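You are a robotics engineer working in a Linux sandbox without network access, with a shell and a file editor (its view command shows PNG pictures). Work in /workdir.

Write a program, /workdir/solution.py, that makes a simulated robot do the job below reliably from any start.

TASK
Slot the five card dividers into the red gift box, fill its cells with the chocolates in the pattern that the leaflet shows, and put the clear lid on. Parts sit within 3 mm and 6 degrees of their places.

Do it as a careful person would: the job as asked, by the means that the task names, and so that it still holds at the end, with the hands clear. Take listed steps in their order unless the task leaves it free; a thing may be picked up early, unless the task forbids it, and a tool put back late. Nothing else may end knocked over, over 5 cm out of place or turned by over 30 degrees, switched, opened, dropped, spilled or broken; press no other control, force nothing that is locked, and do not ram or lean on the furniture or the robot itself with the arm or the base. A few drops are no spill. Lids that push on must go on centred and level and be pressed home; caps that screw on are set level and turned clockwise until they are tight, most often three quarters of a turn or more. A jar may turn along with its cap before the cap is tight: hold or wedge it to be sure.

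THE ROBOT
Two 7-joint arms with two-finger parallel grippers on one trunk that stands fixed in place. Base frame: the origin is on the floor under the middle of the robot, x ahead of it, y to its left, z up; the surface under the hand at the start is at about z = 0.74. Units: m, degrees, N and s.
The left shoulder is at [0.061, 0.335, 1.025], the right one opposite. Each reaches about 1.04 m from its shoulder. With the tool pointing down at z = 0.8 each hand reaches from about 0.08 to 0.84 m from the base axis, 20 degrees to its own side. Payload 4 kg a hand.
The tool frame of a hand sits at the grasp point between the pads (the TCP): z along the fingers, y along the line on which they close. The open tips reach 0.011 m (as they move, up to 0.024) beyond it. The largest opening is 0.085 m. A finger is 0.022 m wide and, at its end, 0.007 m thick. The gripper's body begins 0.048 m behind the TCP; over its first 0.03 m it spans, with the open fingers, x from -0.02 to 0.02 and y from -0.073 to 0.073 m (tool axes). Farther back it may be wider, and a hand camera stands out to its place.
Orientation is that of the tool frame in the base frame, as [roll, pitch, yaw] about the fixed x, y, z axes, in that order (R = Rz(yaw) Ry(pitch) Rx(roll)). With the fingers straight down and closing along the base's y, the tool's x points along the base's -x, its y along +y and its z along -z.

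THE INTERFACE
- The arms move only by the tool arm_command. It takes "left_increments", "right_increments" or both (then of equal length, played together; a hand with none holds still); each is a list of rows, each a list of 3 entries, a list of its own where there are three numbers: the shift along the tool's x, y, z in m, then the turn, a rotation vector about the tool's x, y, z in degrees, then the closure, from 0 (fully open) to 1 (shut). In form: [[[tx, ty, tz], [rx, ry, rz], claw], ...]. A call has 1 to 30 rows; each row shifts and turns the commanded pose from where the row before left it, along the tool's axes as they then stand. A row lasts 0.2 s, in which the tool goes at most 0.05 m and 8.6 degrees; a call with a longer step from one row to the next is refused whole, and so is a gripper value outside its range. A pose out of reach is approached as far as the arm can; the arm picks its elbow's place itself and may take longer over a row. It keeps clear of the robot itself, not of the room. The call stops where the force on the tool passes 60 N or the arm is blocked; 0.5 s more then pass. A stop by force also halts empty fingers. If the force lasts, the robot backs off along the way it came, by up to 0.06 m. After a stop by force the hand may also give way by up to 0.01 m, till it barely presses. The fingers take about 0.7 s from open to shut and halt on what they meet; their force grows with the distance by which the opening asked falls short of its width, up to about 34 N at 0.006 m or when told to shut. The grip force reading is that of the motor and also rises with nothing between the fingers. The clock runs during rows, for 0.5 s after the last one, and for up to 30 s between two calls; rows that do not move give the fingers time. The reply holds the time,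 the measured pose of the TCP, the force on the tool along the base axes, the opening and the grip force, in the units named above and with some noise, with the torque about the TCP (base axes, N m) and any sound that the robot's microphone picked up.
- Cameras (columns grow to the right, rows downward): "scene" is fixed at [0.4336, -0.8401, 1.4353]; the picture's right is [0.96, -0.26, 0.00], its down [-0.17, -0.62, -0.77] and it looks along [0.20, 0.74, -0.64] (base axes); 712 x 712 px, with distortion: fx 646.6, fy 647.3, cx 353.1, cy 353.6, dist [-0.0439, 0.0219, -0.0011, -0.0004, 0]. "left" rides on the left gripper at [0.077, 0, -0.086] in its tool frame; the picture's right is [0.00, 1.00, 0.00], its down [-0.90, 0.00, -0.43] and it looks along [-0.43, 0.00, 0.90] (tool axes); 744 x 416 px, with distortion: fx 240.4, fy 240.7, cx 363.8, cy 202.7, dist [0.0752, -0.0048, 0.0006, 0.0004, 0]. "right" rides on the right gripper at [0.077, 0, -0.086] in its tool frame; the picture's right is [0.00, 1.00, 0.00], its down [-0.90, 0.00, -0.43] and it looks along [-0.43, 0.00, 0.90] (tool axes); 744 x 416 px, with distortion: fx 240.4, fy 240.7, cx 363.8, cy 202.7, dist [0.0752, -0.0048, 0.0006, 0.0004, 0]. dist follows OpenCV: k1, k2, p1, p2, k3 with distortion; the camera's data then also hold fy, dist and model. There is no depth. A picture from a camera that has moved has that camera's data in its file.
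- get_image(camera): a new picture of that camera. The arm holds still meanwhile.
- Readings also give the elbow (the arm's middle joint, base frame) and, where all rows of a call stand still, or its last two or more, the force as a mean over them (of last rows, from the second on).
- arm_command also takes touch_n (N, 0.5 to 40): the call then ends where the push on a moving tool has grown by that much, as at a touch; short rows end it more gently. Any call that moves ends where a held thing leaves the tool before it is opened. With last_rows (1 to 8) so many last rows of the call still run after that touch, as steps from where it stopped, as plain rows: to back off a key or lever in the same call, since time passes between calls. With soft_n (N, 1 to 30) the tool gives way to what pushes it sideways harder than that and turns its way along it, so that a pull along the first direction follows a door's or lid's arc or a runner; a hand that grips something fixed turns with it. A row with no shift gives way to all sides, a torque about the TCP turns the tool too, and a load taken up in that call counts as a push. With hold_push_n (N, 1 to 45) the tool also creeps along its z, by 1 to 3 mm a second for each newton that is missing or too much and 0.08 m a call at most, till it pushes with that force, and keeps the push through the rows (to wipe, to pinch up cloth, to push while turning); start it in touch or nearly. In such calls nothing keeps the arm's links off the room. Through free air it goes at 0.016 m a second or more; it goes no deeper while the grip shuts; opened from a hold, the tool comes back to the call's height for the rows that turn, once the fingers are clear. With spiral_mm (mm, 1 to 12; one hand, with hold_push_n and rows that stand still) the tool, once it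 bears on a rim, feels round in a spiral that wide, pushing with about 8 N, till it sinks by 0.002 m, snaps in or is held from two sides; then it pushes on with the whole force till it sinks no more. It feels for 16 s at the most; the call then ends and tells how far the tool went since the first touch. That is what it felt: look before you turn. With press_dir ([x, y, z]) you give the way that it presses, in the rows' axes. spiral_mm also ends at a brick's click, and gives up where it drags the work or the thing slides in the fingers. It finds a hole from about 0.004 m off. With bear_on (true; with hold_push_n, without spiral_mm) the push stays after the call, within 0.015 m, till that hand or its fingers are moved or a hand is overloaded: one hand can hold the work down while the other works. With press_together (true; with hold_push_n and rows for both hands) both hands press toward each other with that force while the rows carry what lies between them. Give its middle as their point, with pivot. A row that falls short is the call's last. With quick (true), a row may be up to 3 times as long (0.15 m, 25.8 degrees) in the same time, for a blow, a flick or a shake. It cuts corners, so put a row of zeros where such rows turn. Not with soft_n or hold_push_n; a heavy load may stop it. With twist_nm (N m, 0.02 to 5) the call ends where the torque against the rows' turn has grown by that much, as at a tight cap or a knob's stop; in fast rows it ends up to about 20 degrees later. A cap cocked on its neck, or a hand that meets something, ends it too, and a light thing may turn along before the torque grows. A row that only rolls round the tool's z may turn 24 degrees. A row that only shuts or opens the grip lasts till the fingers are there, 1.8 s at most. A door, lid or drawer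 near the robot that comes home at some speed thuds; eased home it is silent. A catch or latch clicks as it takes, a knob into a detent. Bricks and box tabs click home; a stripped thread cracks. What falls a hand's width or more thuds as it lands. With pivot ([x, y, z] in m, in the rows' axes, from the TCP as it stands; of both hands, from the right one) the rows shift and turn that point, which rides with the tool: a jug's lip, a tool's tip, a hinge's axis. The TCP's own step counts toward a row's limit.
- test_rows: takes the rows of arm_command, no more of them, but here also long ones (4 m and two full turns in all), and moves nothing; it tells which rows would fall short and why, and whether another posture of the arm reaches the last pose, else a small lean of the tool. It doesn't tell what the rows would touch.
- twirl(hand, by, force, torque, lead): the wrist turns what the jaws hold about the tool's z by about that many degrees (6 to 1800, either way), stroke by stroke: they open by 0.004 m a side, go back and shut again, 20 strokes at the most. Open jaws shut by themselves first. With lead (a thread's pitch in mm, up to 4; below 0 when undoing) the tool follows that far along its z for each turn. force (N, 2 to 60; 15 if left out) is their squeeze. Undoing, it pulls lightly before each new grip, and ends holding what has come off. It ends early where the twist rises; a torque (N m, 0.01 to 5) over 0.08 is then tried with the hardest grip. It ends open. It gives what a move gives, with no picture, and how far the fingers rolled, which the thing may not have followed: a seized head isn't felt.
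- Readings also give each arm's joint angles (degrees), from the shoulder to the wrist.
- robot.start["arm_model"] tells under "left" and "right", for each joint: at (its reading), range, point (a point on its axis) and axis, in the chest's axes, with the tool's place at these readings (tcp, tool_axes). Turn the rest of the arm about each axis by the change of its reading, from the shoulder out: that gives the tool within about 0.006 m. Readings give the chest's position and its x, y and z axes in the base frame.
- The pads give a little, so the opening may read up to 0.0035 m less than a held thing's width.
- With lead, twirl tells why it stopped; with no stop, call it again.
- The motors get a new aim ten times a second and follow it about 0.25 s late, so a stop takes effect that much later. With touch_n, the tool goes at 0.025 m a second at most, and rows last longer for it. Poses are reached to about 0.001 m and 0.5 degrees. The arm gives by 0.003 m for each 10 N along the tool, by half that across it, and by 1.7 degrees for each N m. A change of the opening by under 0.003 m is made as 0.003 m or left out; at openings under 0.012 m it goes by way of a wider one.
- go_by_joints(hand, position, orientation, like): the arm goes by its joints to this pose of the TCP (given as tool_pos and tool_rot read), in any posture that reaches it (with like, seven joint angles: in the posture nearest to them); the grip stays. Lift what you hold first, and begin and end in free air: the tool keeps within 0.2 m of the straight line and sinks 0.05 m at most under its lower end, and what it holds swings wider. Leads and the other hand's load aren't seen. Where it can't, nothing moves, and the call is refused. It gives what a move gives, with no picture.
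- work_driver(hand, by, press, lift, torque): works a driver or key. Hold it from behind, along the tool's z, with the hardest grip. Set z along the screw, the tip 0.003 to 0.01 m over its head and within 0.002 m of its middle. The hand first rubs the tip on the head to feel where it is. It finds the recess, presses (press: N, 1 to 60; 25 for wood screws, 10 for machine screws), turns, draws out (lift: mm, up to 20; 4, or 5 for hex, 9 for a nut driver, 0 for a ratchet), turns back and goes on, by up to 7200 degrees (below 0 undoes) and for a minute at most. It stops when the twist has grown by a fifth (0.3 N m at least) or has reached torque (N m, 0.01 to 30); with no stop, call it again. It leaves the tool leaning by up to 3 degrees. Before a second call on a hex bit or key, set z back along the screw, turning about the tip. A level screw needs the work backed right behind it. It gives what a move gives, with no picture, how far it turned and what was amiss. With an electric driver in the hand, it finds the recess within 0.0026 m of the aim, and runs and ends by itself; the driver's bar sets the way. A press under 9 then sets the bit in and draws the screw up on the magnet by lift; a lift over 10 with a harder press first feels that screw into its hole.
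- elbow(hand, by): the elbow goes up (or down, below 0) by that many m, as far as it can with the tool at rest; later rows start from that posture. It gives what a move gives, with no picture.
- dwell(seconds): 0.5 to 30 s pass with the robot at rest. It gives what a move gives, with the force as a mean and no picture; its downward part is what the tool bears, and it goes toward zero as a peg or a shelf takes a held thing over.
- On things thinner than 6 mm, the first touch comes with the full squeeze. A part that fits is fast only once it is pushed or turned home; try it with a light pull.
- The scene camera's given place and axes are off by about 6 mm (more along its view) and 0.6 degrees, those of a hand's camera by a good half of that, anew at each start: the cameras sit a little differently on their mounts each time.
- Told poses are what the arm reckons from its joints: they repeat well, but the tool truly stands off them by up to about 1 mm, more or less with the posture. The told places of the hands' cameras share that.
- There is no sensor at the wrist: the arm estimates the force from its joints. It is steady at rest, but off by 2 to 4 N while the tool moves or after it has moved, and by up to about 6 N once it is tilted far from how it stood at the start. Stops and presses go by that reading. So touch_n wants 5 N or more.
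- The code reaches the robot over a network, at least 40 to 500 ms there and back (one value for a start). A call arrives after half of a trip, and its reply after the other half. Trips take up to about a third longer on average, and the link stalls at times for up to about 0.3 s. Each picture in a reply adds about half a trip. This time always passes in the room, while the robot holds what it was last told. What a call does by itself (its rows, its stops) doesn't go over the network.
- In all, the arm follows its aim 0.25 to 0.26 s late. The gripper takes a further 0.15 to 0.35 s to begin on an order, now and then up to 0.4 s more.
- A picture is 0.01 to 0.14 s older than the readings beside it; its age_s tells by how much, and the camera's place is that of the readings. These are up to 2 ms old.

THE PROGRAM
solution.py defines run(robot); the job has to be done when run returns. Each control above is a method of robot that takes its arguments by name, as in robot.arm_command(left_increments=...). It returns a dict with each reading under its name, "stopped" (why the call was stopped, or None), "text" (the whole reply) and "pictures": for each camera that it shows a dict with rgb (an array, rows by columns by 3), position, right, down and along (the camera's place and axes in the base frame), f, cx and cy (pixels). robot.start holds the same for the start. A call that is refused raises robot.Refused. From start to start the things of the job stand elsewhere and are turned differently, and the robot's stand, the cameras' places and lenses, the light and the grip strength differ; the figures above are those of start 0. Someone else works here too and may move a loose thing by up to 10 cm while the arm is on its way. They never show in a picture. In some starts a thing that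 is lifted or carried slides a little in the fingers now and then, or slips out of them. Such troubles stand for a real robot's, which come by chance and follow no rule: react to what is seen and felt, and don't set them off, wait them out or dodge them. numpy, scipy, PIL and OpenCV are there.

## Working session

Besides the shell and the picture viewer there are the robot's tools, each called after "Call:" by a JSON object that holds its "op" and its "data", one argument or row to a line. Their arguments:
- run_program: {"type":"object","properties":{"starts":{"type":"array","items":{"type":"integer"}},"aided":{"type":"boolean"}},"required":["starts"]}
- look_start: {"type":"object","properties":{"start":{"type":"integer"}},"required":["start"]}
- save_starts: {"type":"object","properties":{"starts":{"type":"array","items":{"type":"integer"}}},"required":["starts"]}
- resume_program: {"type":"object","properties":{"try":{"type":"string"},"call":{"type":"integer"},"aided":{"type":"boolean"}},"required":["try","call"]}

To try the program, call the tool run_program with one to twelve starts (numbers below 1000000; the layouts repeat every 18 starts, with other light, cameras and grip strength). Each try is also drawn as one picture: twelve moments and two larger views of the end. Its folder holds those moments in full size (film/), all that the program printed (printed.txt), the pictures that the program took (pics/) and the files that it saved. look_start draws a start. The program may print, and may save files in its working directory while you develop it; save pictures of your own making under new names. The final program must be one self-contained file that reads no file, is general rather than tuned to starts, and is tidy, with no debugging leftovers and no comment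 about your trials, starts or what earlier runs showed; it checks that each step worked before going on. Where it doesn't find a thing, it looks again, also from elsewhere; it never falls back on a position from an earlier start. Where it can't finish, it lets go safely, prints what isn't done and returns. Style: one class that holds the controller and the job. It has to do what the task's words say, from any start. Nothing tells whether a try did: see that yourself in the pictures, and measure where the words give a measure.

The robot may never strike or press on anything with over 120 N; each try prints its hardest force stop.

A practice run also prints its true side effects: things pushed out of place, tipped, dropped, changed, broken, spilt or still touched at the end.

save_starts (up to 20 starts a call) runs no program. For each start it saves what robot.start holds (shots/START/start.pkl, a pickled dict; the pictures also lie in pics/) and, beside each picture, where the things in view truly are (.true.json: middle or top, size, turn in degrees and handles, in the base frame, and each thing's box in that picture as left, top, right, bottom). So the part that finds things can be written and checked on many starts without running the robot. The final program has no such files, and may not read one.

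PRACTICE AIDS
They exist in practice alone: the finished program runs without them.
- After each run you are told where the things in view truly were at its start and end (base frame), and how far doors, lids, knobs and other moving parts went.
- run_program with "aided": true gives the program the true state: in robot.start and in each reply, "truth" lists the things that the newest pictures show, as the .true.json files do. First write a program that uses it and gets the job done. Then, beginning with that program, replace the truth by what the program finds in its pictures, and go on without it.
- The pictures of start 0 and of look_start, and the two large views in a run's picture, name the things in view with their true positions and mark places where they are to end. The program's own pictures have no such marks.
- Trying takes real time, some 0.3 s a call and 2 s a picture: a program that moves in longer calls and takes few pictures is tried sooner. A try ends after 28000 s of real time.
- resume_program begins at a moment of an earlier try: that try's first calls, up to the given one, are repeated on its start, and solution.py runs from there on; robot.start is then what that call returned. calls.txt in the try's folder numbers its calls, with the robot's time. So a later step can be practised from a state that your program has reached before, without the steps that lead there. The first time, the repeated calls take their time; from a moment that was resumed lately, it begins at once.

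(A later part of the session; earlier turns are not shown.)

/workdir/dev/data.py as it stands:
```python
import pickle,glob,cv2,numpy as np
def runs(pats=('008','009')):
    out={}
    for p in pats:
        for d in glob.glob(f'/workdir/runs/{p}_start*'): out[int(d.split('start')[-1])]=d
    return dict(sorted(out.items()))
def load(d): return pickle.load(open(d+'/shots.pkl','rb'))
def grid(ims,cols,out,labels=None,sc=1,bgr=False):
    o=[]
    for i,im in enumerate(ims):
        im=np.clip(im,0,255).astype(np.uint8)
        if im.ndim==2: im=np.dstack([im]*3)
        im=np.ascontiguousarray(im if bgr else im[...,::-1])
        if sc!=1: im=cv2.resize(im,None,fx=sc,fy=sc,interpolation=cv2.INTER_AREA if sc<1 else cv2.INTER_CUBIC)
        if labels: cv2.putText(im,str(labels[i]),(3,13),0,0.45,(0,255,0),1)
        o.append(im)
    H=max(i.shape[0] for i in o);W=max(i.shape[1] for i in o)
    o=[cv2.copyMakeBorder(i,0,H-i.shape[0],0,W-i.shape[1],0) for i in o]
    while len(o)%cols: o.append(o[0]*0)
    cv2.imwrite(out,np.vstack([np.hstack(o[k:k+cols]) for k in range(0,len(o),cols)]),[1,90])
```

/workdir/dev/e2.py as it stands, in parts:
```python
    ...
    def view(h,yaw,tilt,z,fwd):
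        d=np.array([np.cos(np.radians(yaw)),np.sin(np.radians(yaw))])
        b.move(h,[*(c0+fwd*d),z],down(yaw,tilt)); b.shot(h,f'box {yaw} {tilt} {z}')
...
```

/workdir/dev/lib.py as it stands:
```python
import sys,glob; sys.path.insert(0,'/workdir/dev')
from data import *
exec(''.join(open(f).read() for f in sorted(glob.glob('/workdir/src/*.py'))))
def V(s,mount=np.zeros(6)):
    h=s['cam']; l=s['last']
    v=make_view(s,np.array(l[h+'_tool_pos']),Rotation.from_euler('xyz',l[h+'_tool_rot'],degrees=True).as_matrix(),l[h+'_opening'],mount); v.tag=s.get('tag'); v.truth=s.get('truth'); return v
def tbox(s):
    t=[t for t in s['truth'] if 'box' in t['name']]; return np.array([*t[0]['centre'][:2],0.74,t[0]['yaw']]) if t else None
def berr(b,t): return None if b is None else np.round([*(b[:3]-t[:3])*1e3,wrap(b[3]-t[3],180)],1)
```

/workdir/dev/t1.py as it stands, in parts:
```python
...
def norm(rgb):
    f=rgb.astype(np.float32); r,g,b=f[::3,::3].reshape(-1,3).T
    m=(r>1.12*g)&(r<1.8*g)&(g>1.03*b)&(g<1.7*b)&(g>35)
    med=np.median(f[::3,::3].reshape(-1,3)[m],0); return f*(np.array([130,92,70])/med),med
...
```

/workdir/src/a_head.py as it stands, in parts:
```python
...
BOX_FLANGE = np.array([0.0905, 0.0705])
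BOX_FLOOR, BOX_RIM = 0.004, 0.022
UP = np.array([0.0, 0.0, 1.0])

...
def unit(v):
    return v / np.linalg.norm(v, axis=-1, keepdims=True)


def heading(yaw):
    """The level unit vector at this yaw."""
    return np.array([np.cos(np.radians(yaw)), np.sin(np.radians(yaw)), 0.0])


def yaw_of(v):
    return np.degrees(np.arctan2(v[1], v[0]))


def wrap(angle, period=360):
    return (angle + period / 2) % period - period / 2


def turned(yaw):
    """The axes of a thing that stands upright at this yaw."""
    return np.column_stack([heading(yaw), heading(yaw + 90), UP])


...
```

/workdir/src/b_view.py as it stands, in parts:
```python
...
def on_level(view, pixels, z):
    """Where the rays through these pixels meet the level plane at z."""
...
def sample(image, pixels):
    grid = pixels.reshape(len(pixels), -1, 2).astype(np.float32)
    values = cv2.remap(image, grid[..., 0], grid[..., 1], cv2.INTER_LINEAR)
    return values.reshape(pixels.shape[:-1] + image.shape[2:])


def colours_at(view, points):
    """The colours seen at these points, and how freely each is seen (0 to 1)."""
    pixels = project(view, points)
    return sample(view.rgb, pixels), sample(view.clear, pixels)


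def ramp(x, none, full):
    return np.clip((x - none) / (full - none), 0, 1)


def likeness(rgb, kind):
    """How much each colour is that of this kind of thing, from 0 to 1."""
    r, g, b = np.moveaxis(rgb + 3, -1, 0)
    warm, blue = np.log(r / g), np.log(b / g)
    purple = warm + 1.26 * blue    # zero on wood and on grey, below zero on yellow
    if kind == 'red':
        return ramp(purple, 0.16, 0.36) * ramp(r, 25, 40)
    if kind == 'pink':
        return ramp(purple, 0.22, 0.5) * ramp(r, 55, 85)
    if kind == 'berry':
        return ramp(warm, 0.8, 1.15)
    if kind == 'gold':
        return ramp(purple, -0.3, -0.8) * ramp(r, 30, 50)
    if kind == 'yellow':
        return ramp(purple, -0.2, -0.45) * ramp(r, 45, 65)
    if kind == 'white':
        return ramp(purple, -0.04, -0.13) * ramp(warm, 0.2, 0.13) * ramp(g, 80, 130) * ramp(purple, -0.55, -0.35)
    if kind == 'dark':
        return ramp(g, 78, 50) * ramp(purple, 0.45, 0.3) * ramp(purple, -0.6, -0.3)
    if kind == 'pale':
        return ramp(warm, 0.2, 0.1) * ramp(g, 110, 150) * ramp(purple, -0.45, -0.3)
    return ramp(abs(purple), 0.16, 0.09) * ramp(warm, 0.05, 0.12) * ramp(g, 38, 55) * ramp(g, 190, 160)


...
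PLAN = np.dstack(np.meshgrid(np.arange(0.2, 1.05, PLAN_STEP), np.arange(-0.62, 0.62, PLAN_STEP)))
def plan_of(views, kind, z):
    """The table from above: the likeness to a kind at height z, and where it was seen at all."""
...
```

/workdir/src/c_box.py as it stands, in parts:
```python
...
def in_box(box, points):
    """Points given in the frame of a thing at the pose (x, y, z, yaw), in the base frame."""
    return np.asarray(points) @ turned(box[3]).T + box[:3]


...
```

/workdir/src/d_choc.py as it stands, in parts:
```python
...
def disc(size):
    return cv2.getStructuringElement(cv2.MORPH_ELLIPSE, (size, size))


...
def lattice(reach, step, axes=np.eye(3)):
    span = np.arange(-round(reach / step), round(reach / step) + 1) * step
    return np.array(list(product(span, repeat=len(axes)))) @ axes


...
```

```bash
cd /workdir && cat > src/f_leaflet.py <<'EOF'
# ---------------------------------------------------------------- the leaflet

def framed_drawings(view):
    """The four corners, clockwise, of each red frame in the picture."""
    red = cv2.morphologyEx(np.uint8(likeness(view.rgb, 'red') * view.clear > 0.5), cv2.MORPH_CLOSE, disc(3))
    for piece in cv2.findContours(red, cv2.RETR_EXTERNAL, cv2.CHAIN_APPROX_NONE)[0]:
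        hull = cv2.convexHull(piece)
        corners = cv2.approxPolyN(hull, 4).reshape(-1, 2) if 900 < cv2.contourArea(hull) < 2e4 else []
        if len(corners) == 4 and cv2.contourArea(hull) > 0.92 * cv2.contourArea(corners):
            yield np.float32(corners if cv2.contourArea(corners, True) > 0 else corners[::-1])


def drawn_pattern(view, corners):
    """The kinds drawn in a frame whose first side is the long one, and how clear the least clear is."""
    outline = np.float32([(-1, 1), (1, 1), (1, -1), (-1, -1)] * BOX_FLANGE)
    points = CELLS[:, None, :2] + lattice(0.008, 0.002)[None, ::9, :2]
    pixels = cv2.perspectiveTransform(points, cv2.getPerspectiveTransform(outline, corners))
    r, g, b = np.median(sample(view.rgb, pixels), axis=1).T + 3
    tints = np.column_stack([np.log(r / g), np.log(b / g), np.log(g / np.sort(g)[-2]) / 2])
    misses = np.linalg.norm(tints[:, None] - np.array(list(PRINT_TINTS.values())), axis=-1)
    best, second = np.sort(misses)[:, :2].T
    return [list(PRINT_TINTS)[i] for i in misses.argmin(1)], np.min(second - best), tints
EOF
cat >> src/a_head.py <<'EOF'
EOF
python - <<'EOF'
s=open('/workdir/src/a_head.py').read()
s=s.replace("UP = np.array","CELLS = np.array([(x, y, BOX_FLOOR) for y in (0.04, 0, -0.04) for x in (-0.06, -0.02, 0.02, 0.06)])\nUP = np.array")
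open('/workdir/src/a_head.py','w').write(s)
EOF
cd dev && cat > t11.py <<'EOF'
from lib import *
import lib
lib.PRINT_TINTS={'dark':(0.1,-0.05,-0.4),'pink':(0.5,0.1,-0.25),'white':(0.05,-0.15,0),'gold':(0.2,-0.7,-0.1)}
M=pickle.load(open('/workdir/v/mounts.pkl','rb'))
ims=[];lab=[];TT={}
P='dark pink white gold pink dark dark pink gold white pink dark'.split()
def ray(v,px): return unit(on_level(v,px,0.0)-v.eye)
for k,d in runs().items():
    S=load(d); G={}
    for i in (10,11,12,13):
        v=V(S[i],M[k,'right'])
        for c in framed_drawings(v):
            f=on_level(v,c,0.8); 
            if f[:,0].mean()<0.75: continue
            j=np.argmin((f+np.roll(f,-1,0))[:,0]); c=np.roll(c,-j,0)
            pat,m,t=drawn_pattern(v,c)
            if pat==P: G.setdefault(i,[]).append((f[:,1].mean(),c,v,m,t))
    o=''
    for i in G:
        G[i].sort(key=lambda e:e[0]); o+=' %d:'%i+','.join('%.2f'%e[3] for e in G[i])
        if i==11:
            _,c,v,m,t=G[i][0]
            for n,x in zip(P,t): TT.setdefault(n,[]).append(x)
            H=cv2.getPerspectiveTransform(np.float32([(10,10),(191,10),(191,151),(10,151)]),c); ims.append(cv2.warpPerspective(v.rgb,H,(200,160),flags=cv2.WARP_INVERSE_MAP|1)); lab.append(k)
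    if 11 in G and 10 in G and abs(G[10][0][0]-G[11][0][0])<0.05:
        X=[]
        for n in range(4):
            A=0;b=0
            for i in (10,11):
                _,c,v,_,_=G[i][0]; r=ray(v,c[n])[0]; Q=np.eye(3)-np.outer(r,r); A=A+Q; b=b+Q@v.eye
            X.append(np.linalg.solve(A,b))
        X=np.array(X); o+=' z %s sides %s at %s'%(X[:,2].round(3),np.linalg.norm(X-np.roll(X,-1,0),axis=1).round(3),X[:2].mean(0).round(3))
    print(k,o)
for n in TT: print(n,np.mean(TT[n],0).round(2),np.std(TT[n],0).round(2))
grid(ims,6,'/workdir/v/a.jpg',lab,1)
EOF
python t11.py
```

```text
0  11:0.09 12:0.27
1  11:0.15,0.15
2  11:0.15,0.13
4  10:0.00 11:0.21,0.09
6  11:0.10,0.09
8 
11  11:0.22,0.16
12  11:0.10
13  11:0.13,0.10
14  10:0.17 11:0.29,0.14
17  10:0.07,0.11 11:0.22,0.13 z [0.755 0.76  0.821 0.814] sides [0.087 0.067 0.086 0.067] at [ 0.799 -0.293  0.758]
dark [ 0.12 -0.08 -0.39] [0.03 0.02 0.04]
pink [ 0.39  0.05 -0.24] [0.06 0.03 0.05]
white [ 0.05 -0.16  0.01] [0.03 0.03 0.03]
gold [ 0.16 -0.54 -0.07] [0.03 0.04 0.03]
```

View /workdir/v/a.jpg

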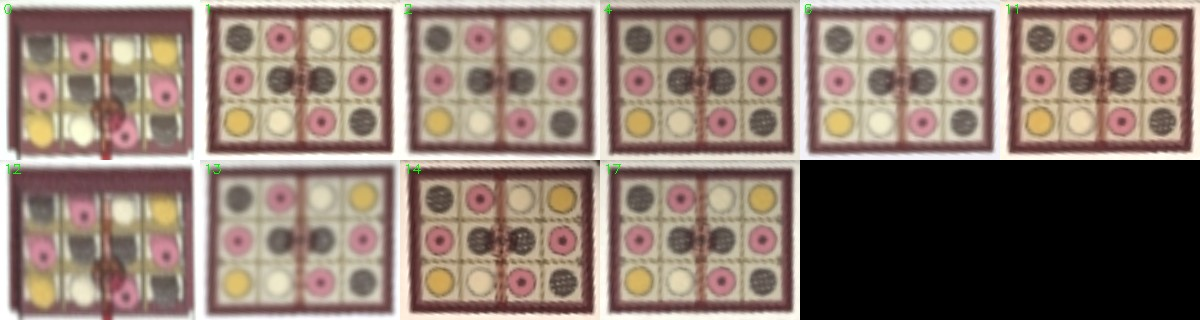

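```bash
cd /workdir && cat > src/f_leaflet.py <<'EOF'
# ---------------------------------------------------------------- the leaflet

PRINT_TINTS = {'dark': (0.12, -0.08, -0.39), 'pink': (0.42, 0.05, -0.25),
               'white': (0.05, -0.16, 0.0), 'gold': (0.16, -0.55, -0.07)}
SHEET_LEAN = 0.45    # how far the sheet falls back for its height


def framed_drawings(view):
    """The four corners of each drawing of a box, clockwise, the lower edge first."""
    ink = cv2.morphologyEx(np.uint8(view.rgb[..., 1] < 135), cv2.MORPH_OPEN, disc(2))
    for piece in cv2.findContours(ink, cv2.RETR_LIST, cv2.CHAIN_APPROX_NONE)[0]:
        area = cv2.contourArea(piece, oriented=True)
        if not 900 < -area < 2e4:
            continue
        corners = np.float32(cv2.approxPolyN(cv2.convexHull(piece), 4).reshape(-1, 2))
        if len(corners) == 4 and -area > 0.88 * cv2.contourArea(corners):
            corners = corners if cv2.contourArea(corners, oriented=True) > 0 else corners[::-1]
            steep = unit(on_level(view, corners + np.roll(corners, -1, 0) >> 0 if False else (corners + np.roll(corners, -1, 0)) / 2, TABLE) - view.eye)[:, 2]
            yield np.roll(corners, -np.argmin(steep), 0)


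def drawn_pattern(view, corners):
    """The kind drawn in each cell, and how clear the least clear of them is."""
    outline = np.float32([(-1, 1), (1, 1), (1, -1), (-1, -1)] * BOX_FLANGE)
    points = CELLS[:, None, :2] + lattice(0.006, 0.002, np.eye(2))
    pixels = cv2.perspectiveTransform(points, cv2.getPerspectiveTransform(outline, corners))
    r, g, b = np.median(sample(view.rgb, pixels), axis=1).T + 3
    tints = np.column_stack([np.log(r / g), np.log(b / g), np.log(g / np.sort(g)[-2]) / 2])
    misses = np.linalg.norm(tints[:, None] - list(PRINT_TINTS.values()), axis=-1)
    best, second = np.sort(misses)[:, :2].T
    return [list(PRINT_TINTS)[i] for i in misses.argmin(1)], np.min(second - best)


def sheet_foot(view, corners):
    """The pose of the line on which the sheet stands (y leads behind it), and its half length."""
    flat = on_level(view, corners, TABLE)
    foot = np.append(flat[:2].mean(0), yaw_of(flat[1] - flat[0] + flat[2] - flat[3]))
    if (foot[:3] - view.eye) @ heading(foot[3] + 90) < 0:
        foot[3] += 180
    along, back = np.arange(-0.4, 0.4, 0.002), np.arange(0, -0.1, -0.002)
    grid = np.dstack([*np.meshgrid(along, back), np.zeros((len(back), len(along)))])
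    wood = likeness(colours_at(view, in_box(foot, grid))[0], 'wood') > 0.5
    edge = 3 + np.argmax(wood[3:, abs(along) < 0.03].mean(1) > 0.5)
    paper = along[likeness(colours_at(view, in_box(foot, grid[max(edge - 4, 0)][:, None]))[0][:, 0], 'pale') > 0.5]
    first, last = np.percentile(paper, (1, 99)) if len(paper) else (-0.2, 0.2)
    foot[:3] = in_box(foot, [(first + last) / 2, back[edge], 0])
    return foot, (last - first) / 2


def read_leaflet(view):
    """The pattern and the sheet's foot, or None if this picture shows no filled box clearly."""
    readings = [(*drawn_pattern(view, corners), corners) for corners in framed_drawings(view)]
    readings = [r for r in readings if r[1] > 0.07 and set(r[0]) == set(PRINT_TINTS)]
    if not readings:
        return None
    pattern, _, corners = max(readings, key=lambda r: r[1])
    foot, half = sheet_foot(view, corners)
    return SimpleNamespace(pattern=pattern, foot=foot, half=half)
EOF
sed -i 's/corners + np.roll(corners, -1, 0) >> 0 if False else //' src/f_leaflet.py
cd dev && cat > t11.py <<'EOF'
from lib import *
M=pickle.load(open('/workdir/v/mounts.pkl','rb'))
P='dark pink white gold pink dark dark pink gold white pink dark'.split()
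for k,d in runs().items():
    S=load(d); o=''
    for i in range(24):
        v=V(S[i],M[k,S[i]['cam']]); L=read_leaflet(v)
        if L and (i==11 or L.pattern!=P): o+=' %d:%s %s %.3f'%(i,L.pattern==P,L.foot[[0,1,3]].round(3),L.half)
        elif L: o+=' %d'%i
        if i==11:
            for c in framed_drawings(v):
                p,m=drawn_pattern(v,c)
                if p==P:
                    n=heading(L.foot[3]+90); best=[]
                    for lean in np.arange(0.2,1.2,0.05):
                        N=n-UP*lean; r=on_level(v,c,0.)-v.eye; X=v.eye+r*((L.foot[:3]-v.eye)@N/(r@N))[:,None]; sd=np.linalg.norm(X-np.roll(X,-1,0),axis=1)
                        best.append((abs(sd[0]-sd[2]),lean,sd))
                    o+=' (m%.2f lean %.2f)'%(m,min(best,key=lambda b:b[0])[1])
                elif m>0.04: o+=' (wrong %.2f)'%m
    print(k,o)
EOF
python t11.py
```

```text
0  9 11:True [  0.815  -0.467 272.195] 0.357 (m0.20 lean 0.55)
1  9 10 11:True [ 8.53000e-01 -2.51000e-01  2.70735e+02] 0.215 (m0.22 lean 0.60)
2  10 11:True [ 8.70000e-01 -2.60000e-01  2.70988e+02] 0.214 (m0.22 lean 0.60)
4  9 10 11:True [  0.809  -0.294 271.293] 0.278 (wrong 0.16) (m0.23 lean 0.55)
6  10 11:True [  0.855  -0.377 270.395] 0.336 (m0.14 lean 0.60)
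8  10 11:True [ 8.24000e-01 -2.47000e-01  2.51464e+02] 0.064 (m0.12 lean 0.90)
11  9 11:True [  0.822  -0.36  269.943] 0.296 (wrong 0.16) (wrong 0.09) (wrong 0.05) (m0.24 lean 0.60)
12  9 11:True [  0.867  -0.4   269.746] 0.354 (m0.21 lean 0.45) (wrong 0.05)
13  9 11:True [ 8.04000e-01 -2.58000e-01  2.67388e+02] 0.214 (wrong 0.04) (m0.21 lean 0.60)
14  9 10 11:True [  0.796  -0.407 269.928] 0.356 (wrong 0.18) (m0.26 lean 0.65) (m0.03 lean 0.70)
17  9 10 11:True [ 8.00000e-01 -2.12000e-01  2.67548e+02] 0.193 (m0.25 lean 0.60) 14
```

```bash
cd /workdir && python - <<'EOF'
s=open('src/f_leaflet.py').read()
a=s.index('def sheet_foot'); b=s.index('def read_leaflet')
s=s[:a]+'''def sheet_foot(view, corners):
    """The line on which the sheet stands, as a pose whose y leads behind it, and its half length."""
    flat = on_level(view, corners, TABLE)
    back = yaw_of(flat[2] + flat[3] - flat[0] - flat[1])
    along, behind = np.arange(-200, 201) * 0.002, np.arange(-50, 5) * 0.002
    grid = np.dstack([*np.meshgrid(along, behind), np.zeros((len(behind), len(along)))])
    found = []
    for yaw in back - 90 + np.arange(-50, 51):
        foot = np.append(flat[:2].mean(0), yaw)
        rgb = colours_at(view, in_box(foot, grid))[0]
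        step = likeness(rgb[3:], 'pale') * likeness(rgb[:-3], 'wood')
        scores = step[:, abs(along) < 0.12].sum(1) * np.roll(step, 1, 0)[:, abs(along) < 0.12].sum(1)
        found.append((scores.max(), foot, behind[scores.argmax() + 1], step[scores.argmax()]))
    _, foot, edge, seen = max(found, key=lambda f: f[0])
    first, last = np.percentile(along[seen >= seen.max() / 2], (1, 99))
    return np.append(in_box(foot, [(first + last) / 2, edge, 0]), foot[3]), (last - first) / 2


'''+s[b:]
s=s.replace("np.min(second - best)","np.min(second - best) * (best.max() < 0.22)").replace("SHEET_LEAN = 0.45","SHEET_LEAN = 0.55")
s=s.replace("""            steep = unit(on_level(view, (corners + np.roll(corners, -1, 0)) / 2, TABLE) - view.eye)[:, 2]
            yield np.roll(corners, -np.argmin(steep), 0)""","""            sides = on_level(view, (corners + np.roll(corners, -1, 0)) / 2, TABLE)
            yield np.roll(corners, -np.argmin(sides[:, 0]), 0)""")
open('src/f_leaflet.py','w').write(s)
EOF
cd dev && sed -i "s/elif m>0.04: o+=' (wrong %.2f)'%m/elif m>0.04: o+=' (wrong %.2f %s)'%(m,''.join(x[0] for x in p))/; s/if L and (i==11 or L.pattern!=P)/if L and (i>=10 or L.pattern!=P)/" t11.py && sed -i '1a np.set_printoptions(suppress=True)' t11.py && python t11.py
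```

```text
0  9 11:True [  0.811  -0.327 -87.317] 0.215 (m0.20 lean 0.55)
1  9 10:True [  0.853  -0.237 -88.827] 0.193 11:True [  0.853  -0.251 -89.406] 0.213 (m0.22 lean 0.60)
2  10:True [  0.872  -0.24  -89.266] 0.190 11:True [  0.871  -0.26  -88.701] 0.212 (m0.22 lean 0.60)
4  9 10:True [  0.806  -0.214 -89.358] 0.244 11:True [  0.809  -0.21  -89.229] 0.190 (m0.23 lean 0.55) (m0.09 lean 0.75)
6  10:True [  0.855  -0.23  -90.713] 0.199 11:True [  0.858  -0.238 -91.017] 0.215 (m0.14 lean 0.60)
8  10:True [  0.814  -0.42  -88.376] 0.213 11:True [  0.814  -0.417 -88.515] 0.213 (m0.12 lean 0.80)
11  9 11:True [  0.823  -0.279 -90.587] 0.216 (wrong 0.16 wwwwdwwwwwwp) (wrong 0.09 wwwwwwwwdwww) (m0.24 lean 0.60)
12  9 11:True [  0.871  -0.255 -91.414] 0.215 (m0.21 lean 0.45)
13  9 11:True [  0.806  -0.258 -92.816] 0.212 (wrong 0.04 dwwwwddwpwwd) (m0.21 lean 0.60)
14  9 10:True [  0.797  -0.267 -90.361] 0.211 11:True [  0.799  -0.288 -90.418] 0.192 (m0.26 lean 0.65) (m0.03 lean 0.70)
17  9 10:True [  0.8    -0.195 -92.114] 0.211 11:True [  0.8    -0.212 -93.061] 0.189 (m0.25 lean 0.60) (m0.11 lean 0.55) 14:True [  0.801  -0.189 -93.081] 0.207
```

```bash
cd /workdir && python - <<'EOF'
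s=open('src/f_leaflet.py').read()
s=s.replace("if r[1] > 0.07 and set(r[0]) == set(PRINT_TINTS)]","if r[1] > 0.07 and all(0 < r[0].count(kind) <= 6 for kind in PRINT_TINTS)]")
open('src/f_leaflet.py','w').write(s)
EOF
cat > src/e_bars.py <<'EOF'
# ---------------------------------------------------------------- dividers and the lid's ribbon

LONG = SimpleNamespace(name='long divider', colour='yellow', length=0.158, width=0.002, depth=0.016, top=0.024)
SHORT = SimpleNamespace(name='short divider', colour='yellow', length=0.118, width=0.002, depth=0.016, top=0.024)
RIBBON = SimpleNamespace(name='lid', colour='pink', length=0.131, width=0.0105, depth=0.0, top=0.031)


def rough_bars(views, bar):
    """The poses of the long, narrow patches of this bar's colour and length, the likeliest first."""
    found = []
    for view in views:
        plan = plan_of([view], bar.colour, TABLE + bar.top - bar.depth / 3)[0]
        patches = cv2.morphologyEx(np.uint8(plan > 0.4), cv2.MORPH_CLOSE, disc(3))
        count, labels, stats, _ = cv2.connectedComponentsWithStats(patches)
        for label in 1 + np.flatnonzero(stats[1:, cv2.CC_STAT_AREA] > 50):
            places = PLAN[labels == label]
            axes = np.linalg.svd(places - places.mean(0), full_matrices=False)[2]
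            spread = places @ axes.T
            length, width = np.ptp(spread, axis=0)
            if abs(length - bar.length) < 0.018 and width < 0.02 + 3 * bar.width:
                middle = [(spread[:, 0].min() + spread[:, 0].max()) / 2, spread[:, 1].mean()] @ axes
                pose = np.array([*middle, TABLE + bar.top, yaw_of(axes[0])])
                found.append((unit(pose[:3] - view.eye)[2] + 10 * abs(length - bar.length), *pose))
    return [np.array(pose) for _, *pose in sorted(found)]


def trace_bar(view, bar, pose, reach):
    """The pose and length of the bar whose top is level with this pose and within reach of it."""
    step = 0.0004
    along = np.arange(-bar.length / 2 - 0.03, bar.length / 2 + 0.03, step)
    pose = np.array(pose)
    for reach in (reach, 0.002, 0.001):
        across = lattice(reach + bar.width / 2 + 0.0015, step, np.eye(1))[:, 0]
        grid = np.dstack([*np.meshgrid(along, across), np.zeros((len(across), len(along)))])
        rgb, clear = colours_at(view, in_box(pose, grid))
        strip = likeness(rgb, bar.colour) * clear
        mass = strip.sum(0) * step
        used = (mass > 0.4 * bar.width) & (mass < 1.3 * bar.width + 0.005) & (clear.min(0) > 0.9)
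        if used.sum() * step < 0.25 * bar.length:
            return None
        middles = across @ strip[:, used] / strip[:, used].sum(0)
        offset, slope = least_squares(lambda x: x[0] + x[1] * along[used] - middles, [np.median(middles), 0],
                                      loss='cauchy', f_scale=0.0005).x
        pose = np.append(in_box(pose, [0, offset, 0]), pose[3] + np.degrees(slope))

    core = abs(across) < bar.width / 2
    lit = np.flatnonzero(cv2.morphologyEx(np.uint8(strip[core].mean(0) > 0.5), cv2.MORPH_OPEN, np.ones(9)))
    if len(lit) == 0 or clear[core][:, np.clip([lit[0] - 5, lit[-1] + 5], 0, len(along) - 1)].min() < 0.9:
        return None
    ends = along[lit[[0, -1]]] + [-step / 2, step / 2]
    eye = (view.eye - pose[:3]) @ turned(pose[3])
    lower = ends + (ends - eye[0]) * bar.depth / eye[2]    # an end face shows to an eye beyond it
    ends = np.array([max(ends[0], lower[0]), min(ends[1], lower[1])])
    return SimpleNamespace(pose=np.append(in_box(pose, [ends.mean(), 0, 0]), pose[3]), length=np.ptp(ends))
EOF
cd dev && cat > t12.py <<'EOF'
from lib import *
np.set_printoptions(suppress=True)
M=pickle.load(open('/workdir/v/mounts.pkl','rb'))
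def err(p,t,dy=0):
    e=(p[:2]-t['centre'][:2])@turned(t['yaw']+dy)[:2,:2]*1e3; return np.round([*e,wrap(p[3]-t['yaw']-dy,180)],1)
for k,d in runs().items():
    S=load(d); W=[V(s,M[k,'left']) for s in S[:9]]
    T=[t for s in S[:9] for t in s['truth']]; o=''
    for bar,nm,dy in((LONG,'long',0),(SHORT,'short',0),(RIBBON,'lid',90)):
        F=rough_bars(W[:2],bar); TT=[t for t in T if nm in t['name']]
        E=np.array([min((err(p,t,dy) for t in TT),key=lambda e:np.hypot(*e[:2])) for p in F]).reshape(-1,3); ok=np.hypot(E[:,0],E[:,1])<20
        o+=' %s %d+%d %s'%(nm,ok.sum(),(~ok).sum(),np.abs(E[ok]).max(0).round() if ok.any() else '')
    t=min([t for t in T if 'long' in t['name']],key=lambda t:np.linalg.norm(t['centre'][:2]-S[8]['aim'][0][:2]))
    r=trace_bar(W[8],LONG,[t['centre'][0]+0.004,t['centre'][1]+0.006,0.764,t['yaw']+3],0.01)
    o+=' | div %s %.1f'%(err(r.pose,t),r.length*1e3) if r else ' | None'
    t=[t for t in T if 'lid' in t['name']][0]
    for i in (5,6):
        r=trace_bar(W[i],RIBBON,[t['centre'][0]+0.004,t['centre'][1]+0.006,0.771,t['yaw']+93],0.015)
        o+=' | %s %.1f'%(err(r.pose,t,90),r.length*1e3) if r else ' | None'
    print(k,o)
EOF
python t12.py
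```

```text
Traceback (most recent call last):
  File "/workdir/dev/t12.py", line 11, in <module>
    E=np.array([min((err(p,t,dy) for t in TT),key=lambda e:np.hypot(*e[:2])) for p in F]).reshape(-1,3); ok=np.hypot(E[:,0],E[:,1])<20
                ~~~^^^^^^^^^^^^^^^^^^^^^^^^^^^^^^^^^^^^^^^^^^^^^^^^^^^^^^^^^
ValueError: min() iterable argument is empty
```

```bash
cd /workdir/dev && python - <<'EOF'
from lib import *
S=load(runs()[0]); print({t['name'] for s in S for t in s['truth']}); print([t for s in S for t in s['truth'] if 'lid' in t['name']][:1]); print([t for t in S[1]['truth'] if 'div' in t['name']][:1])
EOF
cat lid0.py | head -20; grep -h -i "lid" /workdir/runs/007_start0/printed.txt | head -3
```

```text
{'dark chocolate', 'raspberry chocolate', 'white truffle', 'long card divider', 'red gift box', 'short card divider'}
[]
[{'name': 'long card divider', 'centre': [0.621, 0.327, 0.756], 'size': [0.158, 0.002, 0.016], 'yaw': -98.0, 'tilt': 0, 'foot_top_z': [0.748, 0.764]}]
import sys; sys.path.insert(0,'dev')
from vis0 import *
S=pickle.load(open('runs/002_start0/shots.pkl','rb')); S2=pickle.load(open('runs/006_start0/shots.pkl','rb'))
m=np.load('v/mount0_left.npy')[:6]; mr=np.load('v/mount0_right.npy')[:6]
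vs=[]
for s in [S[9],S[10],S2[20]]:
    v=View(s); v.mount(m if s['cam']=='left' else mr); vs.append(v)
rows=[np.hstack([ortho(v,(0.82,0.165),0,z,(0.11,0.11),0.0004).astype(np.uint8) for v in vs]) for z in (0.771,)]
cv2.imwrite('v/b.png',np.vstack(rows)[...,::-1])
for i in range(18):
    d=pickle.load(open(f'shots/{i}/start.pkl','rb')); o=[]
    for c in ['scene','left']:
        v=View(d['pictures'][c]); I=cv2.GaussianBlur(v.img,(0,0),1)
        red=((I[...,0]>2.3*I[...,1])&(I[...,0]>70)).astype(np.uint8)
        dt=cv2.distanceTransform(red,cv2.DIST_L2,3); yy,xx=np.nonzero(dt>0); P=v.onz(np.c_[xx,yy],0.78)
        ok=(P[:,0]>0.66)&(P[:,1]>0.03)&(P[:,0]<1.1)
        if ok.any(): k=np.argmax(dt[yy,xx]*ok); o.append(np.round(P[k,:2],3)); o.append('r=%.3f'%np.hypot(P[k,0]-.061,P[k,1]-.335))
    print(i,*o)
shot 4 left lid above
shot 5 left lid near
shot 6 left lid held
```

```bash
cd /workdir/dev && cat > t12.py <<'EOF'
from lib import *
np.set_printoptions(suppress=True)
M=pickle.load(open('/workdir/v/mounts.pkl','rb'))
def err(p,t,dy=0):
    e=(p[:2]-t['centre'][:2])@turned(t['yaw']+dy)[:2,:2]*1e3; return np.round([*e,wrap(p[3]-t['yaw']-dy,180)],1)
for k,d in runs().items():
    S=load(d); W=[V(s,M[k,'left']) for s in S[:9]]
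    T=[t for s in S[:9] for t in s['truth']]; o=''
    for bar,nm,dy in((LONG,'long',0),(SHORT,'short',0)):
        F=rough_bars(W[:2],bar); TT=[t for t in T if nm in t['name']]
        E=np.array([min((err(p,t,dy) for t in TT),key=lambda e:np.hypot(*e[:2])) for p in F]).reshape(-1,3); ok=np.hypot(E[:,0],E[:,1])<20
        o+=' %s %d+%d %s'%(nm,ok.sum(),(~ok).sum(),np.abs(E[ok]).max(0).round() if ok.any() else '')
    t=min([t for t in T if 'long' in t['name']],key=lambda t:np.linalg.norm(t['centre'][:2]-S[8]['aim'][0][:2]))
    r=trace_bar(W[8],LONG,[t['centre'][0]+0.004,t['centre'][1]+0.006,0.764,t['yaw']+3],0.01)
    o+=' | div %s %.1f'%(err(r.pose,t),r.length*1e3) if r else ' | None'
    F=rough_bars(W[:2],RIBBON); o+='\n    lid %s'%[p[:2].round(2).tolist() for p in F]
    F=[p for p in F if p[0]>0.7]
    for i in (5,6):
        r=F and trace_bar(W[i],RIBBON,F[0],0.015)
        o+=' | %s %.1f'%((r.pose*[1e3,1e3,1,1])[[0,1,3]].round(1),r.length*1e3) if r else ' | None'
    print(k,o)
EOF
python t12.py
```

```text
0  long 1+0 [1. 3. 1.] short 2+0 [6. 4. 1.] | div [ 0.   0.7 -0.2] 158.4
    lid [[0.78, 0.16], [0.78, 0.16]] | [ 779.2  166.5 -176.6] 132.8 | [ 778.5  167.1 -176.5] 134.0
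1  long 2+0 [2. 2. 1.] short 5+0 [4. 4. 2.] | None
    lid [[0.87, 0.11], [0.87, 0.11]] | [861.7 118.5  84.1] 133.2 | [861.8 118.5  84.2] 133.2
2  long 2+0 [4. 1. 0.] short 4+0 [2. 2. 1.] | div [-4.1  0.1  0.8] 153.1
    lid [[0.86, 0.16], [0.86, 0.16]] | [847.8 158.9  92.5] 133.2 | [847.3 159.1  92.5] 133.6
4  long 3+0 [5. 0. 1.] short 5+0 [1. 1. 1.] | div [-0.4  0.5 -0.2] 157.6
    lid [[0.8, 0.24]] | [796.4 242.4 101.6] 133.6 | [796.4 243.2 101.8] 133.6
6  long 1+0 [0. 1. 0.] short 4+0 [1. 2. 0.] | div [-1.  -0.6  0. ] 155.4
    lid [[0.79, 0.32]] | [779.8 320.5  74.3] 132.4 | None
8  long 0+0  short 3+0 [2. 1. 1.] | div [-14.5  -0.5   0.6] 129.3
    lid [[0.79, 0.02], [0.78, 0.03]] | [ 781.3   27.7 -166.3] 133.2 | [ 780.3   27.6 -166.4] 133.6
11  long 0+0  short 5+0 [2. 0. 1.] | div [-3.2  0.5 -0.2] 152.3
    lid [[0.87, 0.13], [0.87, 0.13]] | None | [866.3 128.6 127.1] 133.6
12  long 0+0  short 3+0 [1. 1. 0.] | div [-3.9  0.1 -0. ] 153.3
    lid [[0.83, 0.27]] | [827.9 265.6 163.2] 133.6 | None
13  long 2+0 [1. 0. 0.] short 5+0 [1. 1. 0.] | div [-1.2  0.2 -0.2] 157.2
    lid [[0.76, 0.11], [0.76, 0.12]] | [ 754.   116.3 -174.1] 132.8 | [ 753.2  115.9 -174.1] 133.6
14  long 2+0 [1. 1. 1.] short 5+0 [1. 0. 1.] | div [ 0.6  0.3 -0.3] 158.0
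    lid [[0.72, 0.08], [0.72, 0.08]] | None | [714.8  81.4 167.1] 135.2
17  long 2+0 [2. 2. 1.] short 4+0 [2. 3. 1.] | div [-2.1  0.6 -0.1] 158.2
    lid [[0.75, 0.18], [0.76, 0.18]] | [752.1 184.  177.8] 133.2 | [751.4 184.6 177.8] 134.0
```

```bash
cd /workdir/dev && cat > t13.py <<'EOF'
from lib import *
M=pickle.load(open('/workdir/v/mounts.pkl','rb'))
ims=[];lab=[]
for k in (1,2,8,11,12,0):
    S=load(runs()[k]); T=[t for s in S[:9] for t in s['truth']]; v=V(S[8],M[k,'left'])
    t=min([t for t in T if 'long' in t['name']],key=lambda t:np.linalg.norm(t['centre'][:2]-S[8]['aim'][0][:2]))
    al=np.arange(-0.1,0.1,0.00025); ac=np.arange(-0.005,0.005,0.00025); g=np.dstack([*np.meshgrid(al,ac),np.zeros((len(ac),len(al)))])
    rgb,cl=colours_at(v,in_box([*t['centre'][:2],0.764,t['yaw']],g))
    L=np.log(rgb+3); pur=L[...,0]-L[...,1]+1.26*(L[...,2]-L[...,1])
    im=np.vstack([rgb,np.dstack([likeness(rgb,'yellow')*255]*3),np.dstack([-(rgb@PURPLE)*2+20]*3)]); im[:,[84,716]]=(0,0,255); ims.append(im); lab.append(k)
    v=V(S[1],M[k,'left']); al=np.arange(-0.1,0.1,0.001); ac=np.arange(-0.06,0.06,0.001); g=np.dstack([*np.meshgrid(al,ac),np.zeros((len(ac),len(al)))])
    rgb,cl=colours_at(v,in_box([*t['centre'][:2],0.758,t['yaw']],g)+0.04*heading(t['yaw']-90))
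    ims[-1]=np.hstack([im,rgb,np.dstack([likeness(rgb,'yellow')*255]*3),np.dstack([-(rgb@PURPLE)*2+20]*3)])
grid(ims,1,'/workdir/v/a.jpg',lab,1)
EOF
python t13.py
```

```text
(no output)
```

View /workdir/v/a.jpg

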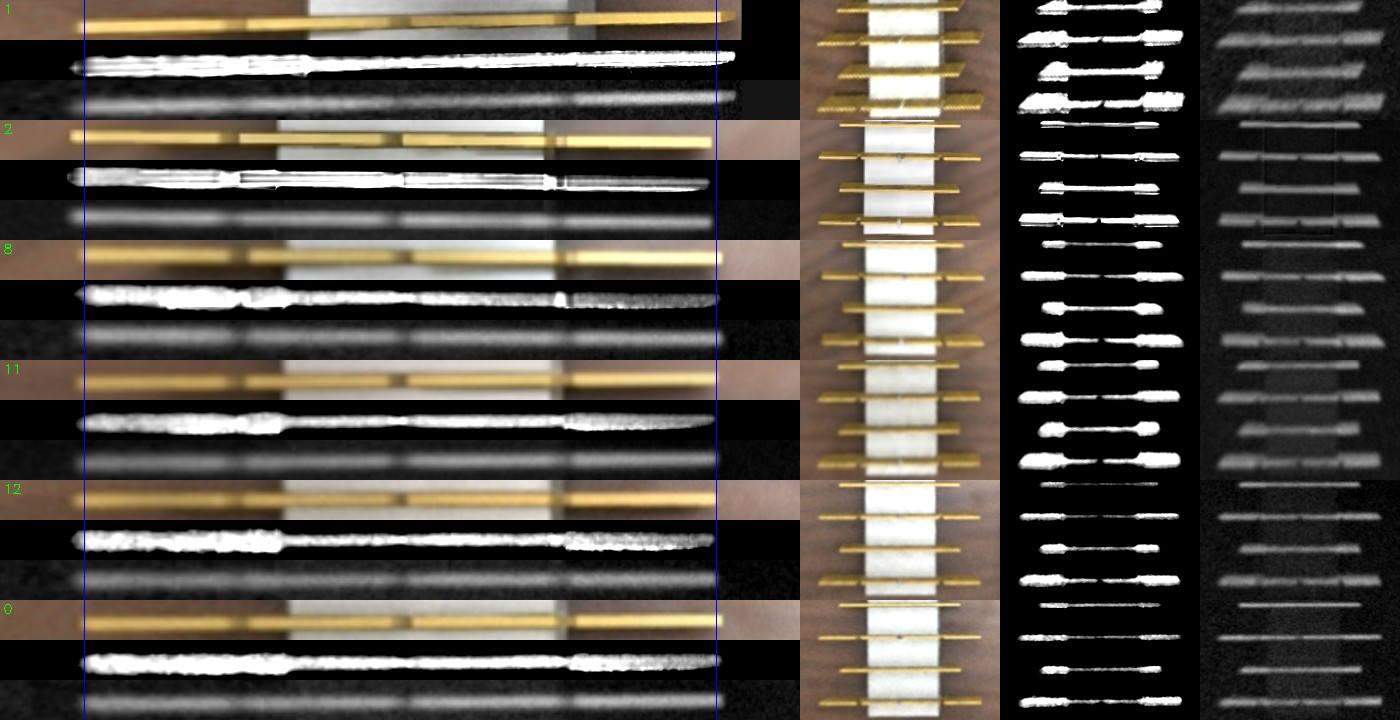

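```bash
cd /workdir && cat > src/e_bars.py <<'EOF'
# ---------------------------------------------------------------- dividers and the lid's ribbon

LONG = SimpleNamespace(name='long divider', colour='yellow', length=0.158, width=0.002, depth=0.016, top=0.024)
SHORT = SimpleNamespace(name='short divider', colour='yellow', length=0.118, width=0.002, depth=0.016, top=0.024)
RIBBON = SimpleNamespace(name='lid', colour='pink', length=0.131, width=0.0105, depth=0.0, top=0.031)


def rough_bars(views, bar):
    """The poses of the long, narrow patches of this bar's colour and length, the likeliest first."""
    found = []
    for view in views:
        plan = plan_of([view], bar.colour, TABLE + bar.top - bar.depth / 3)[0]
        patches = cv2.morphologyEx(np.uint8(plan > 0.4), cv2.MORPH_CLOSE, np.ones((4, 4)))
        _, labels, stats, _ = cv2.connectedComponentsWithStats(patches)
        for label in 1 + np.flatnonzero(stats[1:, cv2.CC_STAT_AREA] > 50):
            places = PLAN[labels == label]
            axes = np.linalg.svd(places - places.mean(0), full_matrices=False)[2]
            spread = places @ axes.T
            length, width = np.ptp(spread, axis=0)
            if abs(length - bar.length) < 0.018 and width < 0.02 + 3 * bar.width:
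                middle = [(spread[:, 0].min() + spread[:, 0].max()) / 2, spread[:, 1].mean()] @ axes
                pose = np.array([*middle, TABLE + bar.top, yaw_of(axes[0])])
                found.append((unit(pose[:3] - view.eye)[2] + 10 * abs(length - bar.length), *pose))
    return [np.array(pose) for _, *pose in sorted(found)]


def trace_bar(view, bar, pose, reach):
    """The pose and length of the bar whose top is level with this pose and within reach of it."""
    step = 0.0004
    along = np.arange(-bar.length / 2 - 0.03, bar.length / 2 + 0.03, step)
    for reach in (reach, 0.002, 0.002):
        across = lattice(reach + bar.width / 2 + 0.001, step, np.eye(1))[:, 0]
        grid = np.dstack([*np.meshgrid(along, across), np.zeros((len(across), len(along)))])
        rgb, clear = colours_at(view, in_box(pose, grid))
        strip = rgb @ PURPLE * (-1 if bar.colour == 'yellow' else 1)
        strip = cv2.blur(strip - np.maximum(strip[:2].mean(0), strip[-2:].mean(0)), (3, 1))
        peak, in_sight = strip.max(0), clear.min(0) > 0.9
        used = (peak > max(15, np.percentile(peak, 80) / 2)) & in_sight
        if used.sum() * step < 0.25 * bar.length:
            return None
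        weights = np.maximum(strip - peak / 2, 0)[:, used]
        middles = across @ weights / weights.sum(0)
        offset, slope = least_squares(lambda x: x[0] + x[1] * along[used] - middles, [np.median(middles), 0],
                                      loss='cauchy', f_scale=0.0005).x
        pose = np.append(in_box(pose, [0, offset, 0]), pose[3] + np.degrees(slope))

    core = strip[abs(across) < bar.width / 2].mean(0)
    lit = np.flatnonzero(cv2.morphologyEx(np.uint8(core > np.median(core[used]) / 2), cv2.MORPH_OPEN, np.ones(15)))
    if len(lit) == 0 or lit[0] < 5 or lit[-1] + 5 >= len(along):
        return None
    if clear[len(across) // 2, [lit[0] - 5, lit[-1] + 5]].min() < 0.9:
        return None
    ends = along[lit[[0, -1]]] + [-step / 2, step / 2]
    eye = (view.eye - pose[:3]) @ turned(pose[3])
    lower = ends + (ends - eye[0]) * bar.depth / eye[2]    # an end face shows to an eye beyond it
    ends = np.array([max(ends[0], lower[0]), min(ends[1], lower[1])])
    return SimpleNamespace(pose=np.append(in_box(pose, [ends.mean(), 0, 0]), pose[3]), length=np.ptp(ends))
EOF
python - <<'EOF'
s=open('/workdir/src/b_view.py').read()
s=s.replace("return ramp(purple, -0.2, -0.45) * ramp(r, 45, 65)","return ramp(rgb @ PURPLE, -8, -32)")
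open('/workdir/src/b_view.py','w').write(s)
EOF
cd dev && python t12.py
```

```text
0  long 4+0 [4. 6. 1.] short 6+0 [10.  6.  1.] | div [ 0.8  0.5 -0.3] 160.0
    lid [[0.78, 0.16], [0.78, 0.17]] | [ 778.8  166.4 -176.6] 132.0 | [ 778.   167.1 -176.6] 132.8
1  long 2+0 [2. 4. 1.] short 5+1 [3. 6. 1.] | None
    lid [[0.87, 0.12], [0.88, 0.12]] | [861.7 118.2  84.1] 131.6 | [861.7 118.4  84.2] 132.0
2  long 3+0 [5. 3. 0.] short 5+0 [4. 3. 1.] | div [-2.2 -0.2  0.5] 160.0
    lid [[0.86, 0.16], [0.86, 0.16]] | [847.8 158.8  92.5] 131.6 | [847.3 159.   92.5] 132.0
4  long 4+0 [7. 3. 1.] short 6+0 [3. 4. 1.] | div [-0.6  0.2 -0.4] 160.4
    lid [[0.81, 0.24]] | [796.4 242.5 101.6] 132.4 | [796.3 243.1 101.8] 132.8
6  long 4+0 [4. 1. 0.] short 5+0 [4. 2. 0.] | div [-0.5 -0.6  0. ] 158.8
    lid [[0.79, 0.32]] | [779.8 320.6  74.3] 131.6 | None
8  long 2+0 [2. 3. 1.] short 3+0 [2. 3. 1.] | div [ 0.5 -0.8  0.3] 160.8
    lid [[0.79, 0.03], [0.79, 0.03]] | [ 781.1   27.6 -166.3] 132.8 | [ 780.3   27.5 -166.4] 132.8
11  long 2+0 [3. 2. 1.] short 3+0 [3. 3. 1.] | div [-0.6  0.2 -0.4] 160.0
    lid [[0.87, 0.13], [0.88, 0.14]] | None | [866.5 128.3 127.1] 131.6
12  long 4+0 [4. 3. 1.] short 6+0 [4. 4. 1.] | div [-1.  -0.1 -0.1] 160.7
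    lid [[0.83, 0.27]] | [828.1 265.6 163.2] 132.0 | [827.6 266.1 163.2] 132.4
13  long 2+0 [2. 3. 0.] short 5+1 [3. 4. 1.] | div [-1.4 -0.1 -0.4] 160.8
    lid [[0.76, 0.11], [0.76, 0.12]] | [ 753.8  116.2 -174.1] 132.0 | [ 753.   115.8 -174.1] 132.8
14  long 2+0 [0. 3. 1.] short 5+0 [2. 3. 1.] | div [ 0.6  0.  -0.5] 160.4
    lid [[0.72, 0.08], [0.72, 0.08]] | None | [714.1  81.5 167.1] 133.2
17  long 4+0 [4. 6. 1.] short 6+0 [4. 6. 1.] | div [-1.2  0.3 -0.3] 160.8
    lid [[0.76, 0.18], [0.76, 0.19]] | [751.8 183.9 177.7] 132.0 | [751.1 184.7 177.8] 132.8
```

```bash
cd /workdir && df -h . | tail -1; ls runs/009_start2 runs/009_start2/pics | head -24; ls runs/009_start2/pics | wc -l; head -5 runs/009_start2/calls.txt | cut -c1-200; cd dev; python - <<'EOF'
from lib import *
S=load(runs()[2]); fs=sorted(glob.glob(runs()[2]+'/pics/*.png'))
for f in fs[2:6]:
    im=cv2.imread(f)[...,::-1]; print(f,[np.abs(im.astype(int)-s['rgb']).max() for s in S[:3] if s['rgb'].shape==im.shape])
print(S[0].keys()); print(S[0]['last'].keys())
EOF
du -sh /workdir/runs; grep -h -i "stopped" /workdir/runs/006_start0/printed.txt | head -4 | cut -c1-250
```

```text
/dev/vda        252G  2.1G   80G   3% /
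runs/009_start2:
calls.txt
film
film.png
pics
printed.txt
shots.pkl
solution.py

runs/009_start2/pics:
000_left.json
000_left.png
000_right.json
000_right.png
000_scene.json
000_scene.png
003_left.json
003_left.png
006_left.json
006_left.png
008_left.json
008_left.png
011_left.json
011_left.png
54
1 2.3 s arm_command
2 3.5 s arm_command
3 3.7 s get_image
4 5.8 s arm_command
5 6.1 s get_image
/workdir/runs/009_start2/pics/000_scene.png []
/workdir/runs/009_start2/pics/003_left.png [np.int64(0), np.int64(238), np.int64(255)]
/workdir/runs/009_start2/pics/006_left.png [np.int64(238), np.int64(0), np.int64(230)]
/workdir/runs/009_start2/pics/008_left.png [np.int64(255), np.int64(230), np.int64(0)]
dict_keys(['position', 'right', 'down', 'along', 'f', 'cx', 'cy', 'fy', 'dist', 'model', 'age_s', 'rgb', 'tag', 'cam', 'truth', 'aim', 'last'])
dict_keys(['stopped', 't', 'left_tool_pos', 'left_tool_rot', 'left_ft_force', 'left_torque', 'left_opening', 'left_grasp_force', 'left_joint angles', 'left_elbow', 'right_tool_pos', 'right_tool_rot', 'right_ft_force', 'right_torque', 'right_opening', 'right_grasp_force', 'right_joint angles', 'right_elbow', "left joints allow a turn about the tool's z of", 'chest position', 'chest axes'])
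519M	/workdir/runs
  stopped stopped in row 7 (left hand): the force on the tool changed by as much as was asked; the c
  stopped stopped in row 7 (left hand): the force on the tool changed by as much as was asked; the c
  stopped stopped in row 7 (left hand): the force on the tool changed by as much as was asked; the c
  stopped stopped in row 7 (left hand): the force on the tool changed by as much as was asked; the c
```

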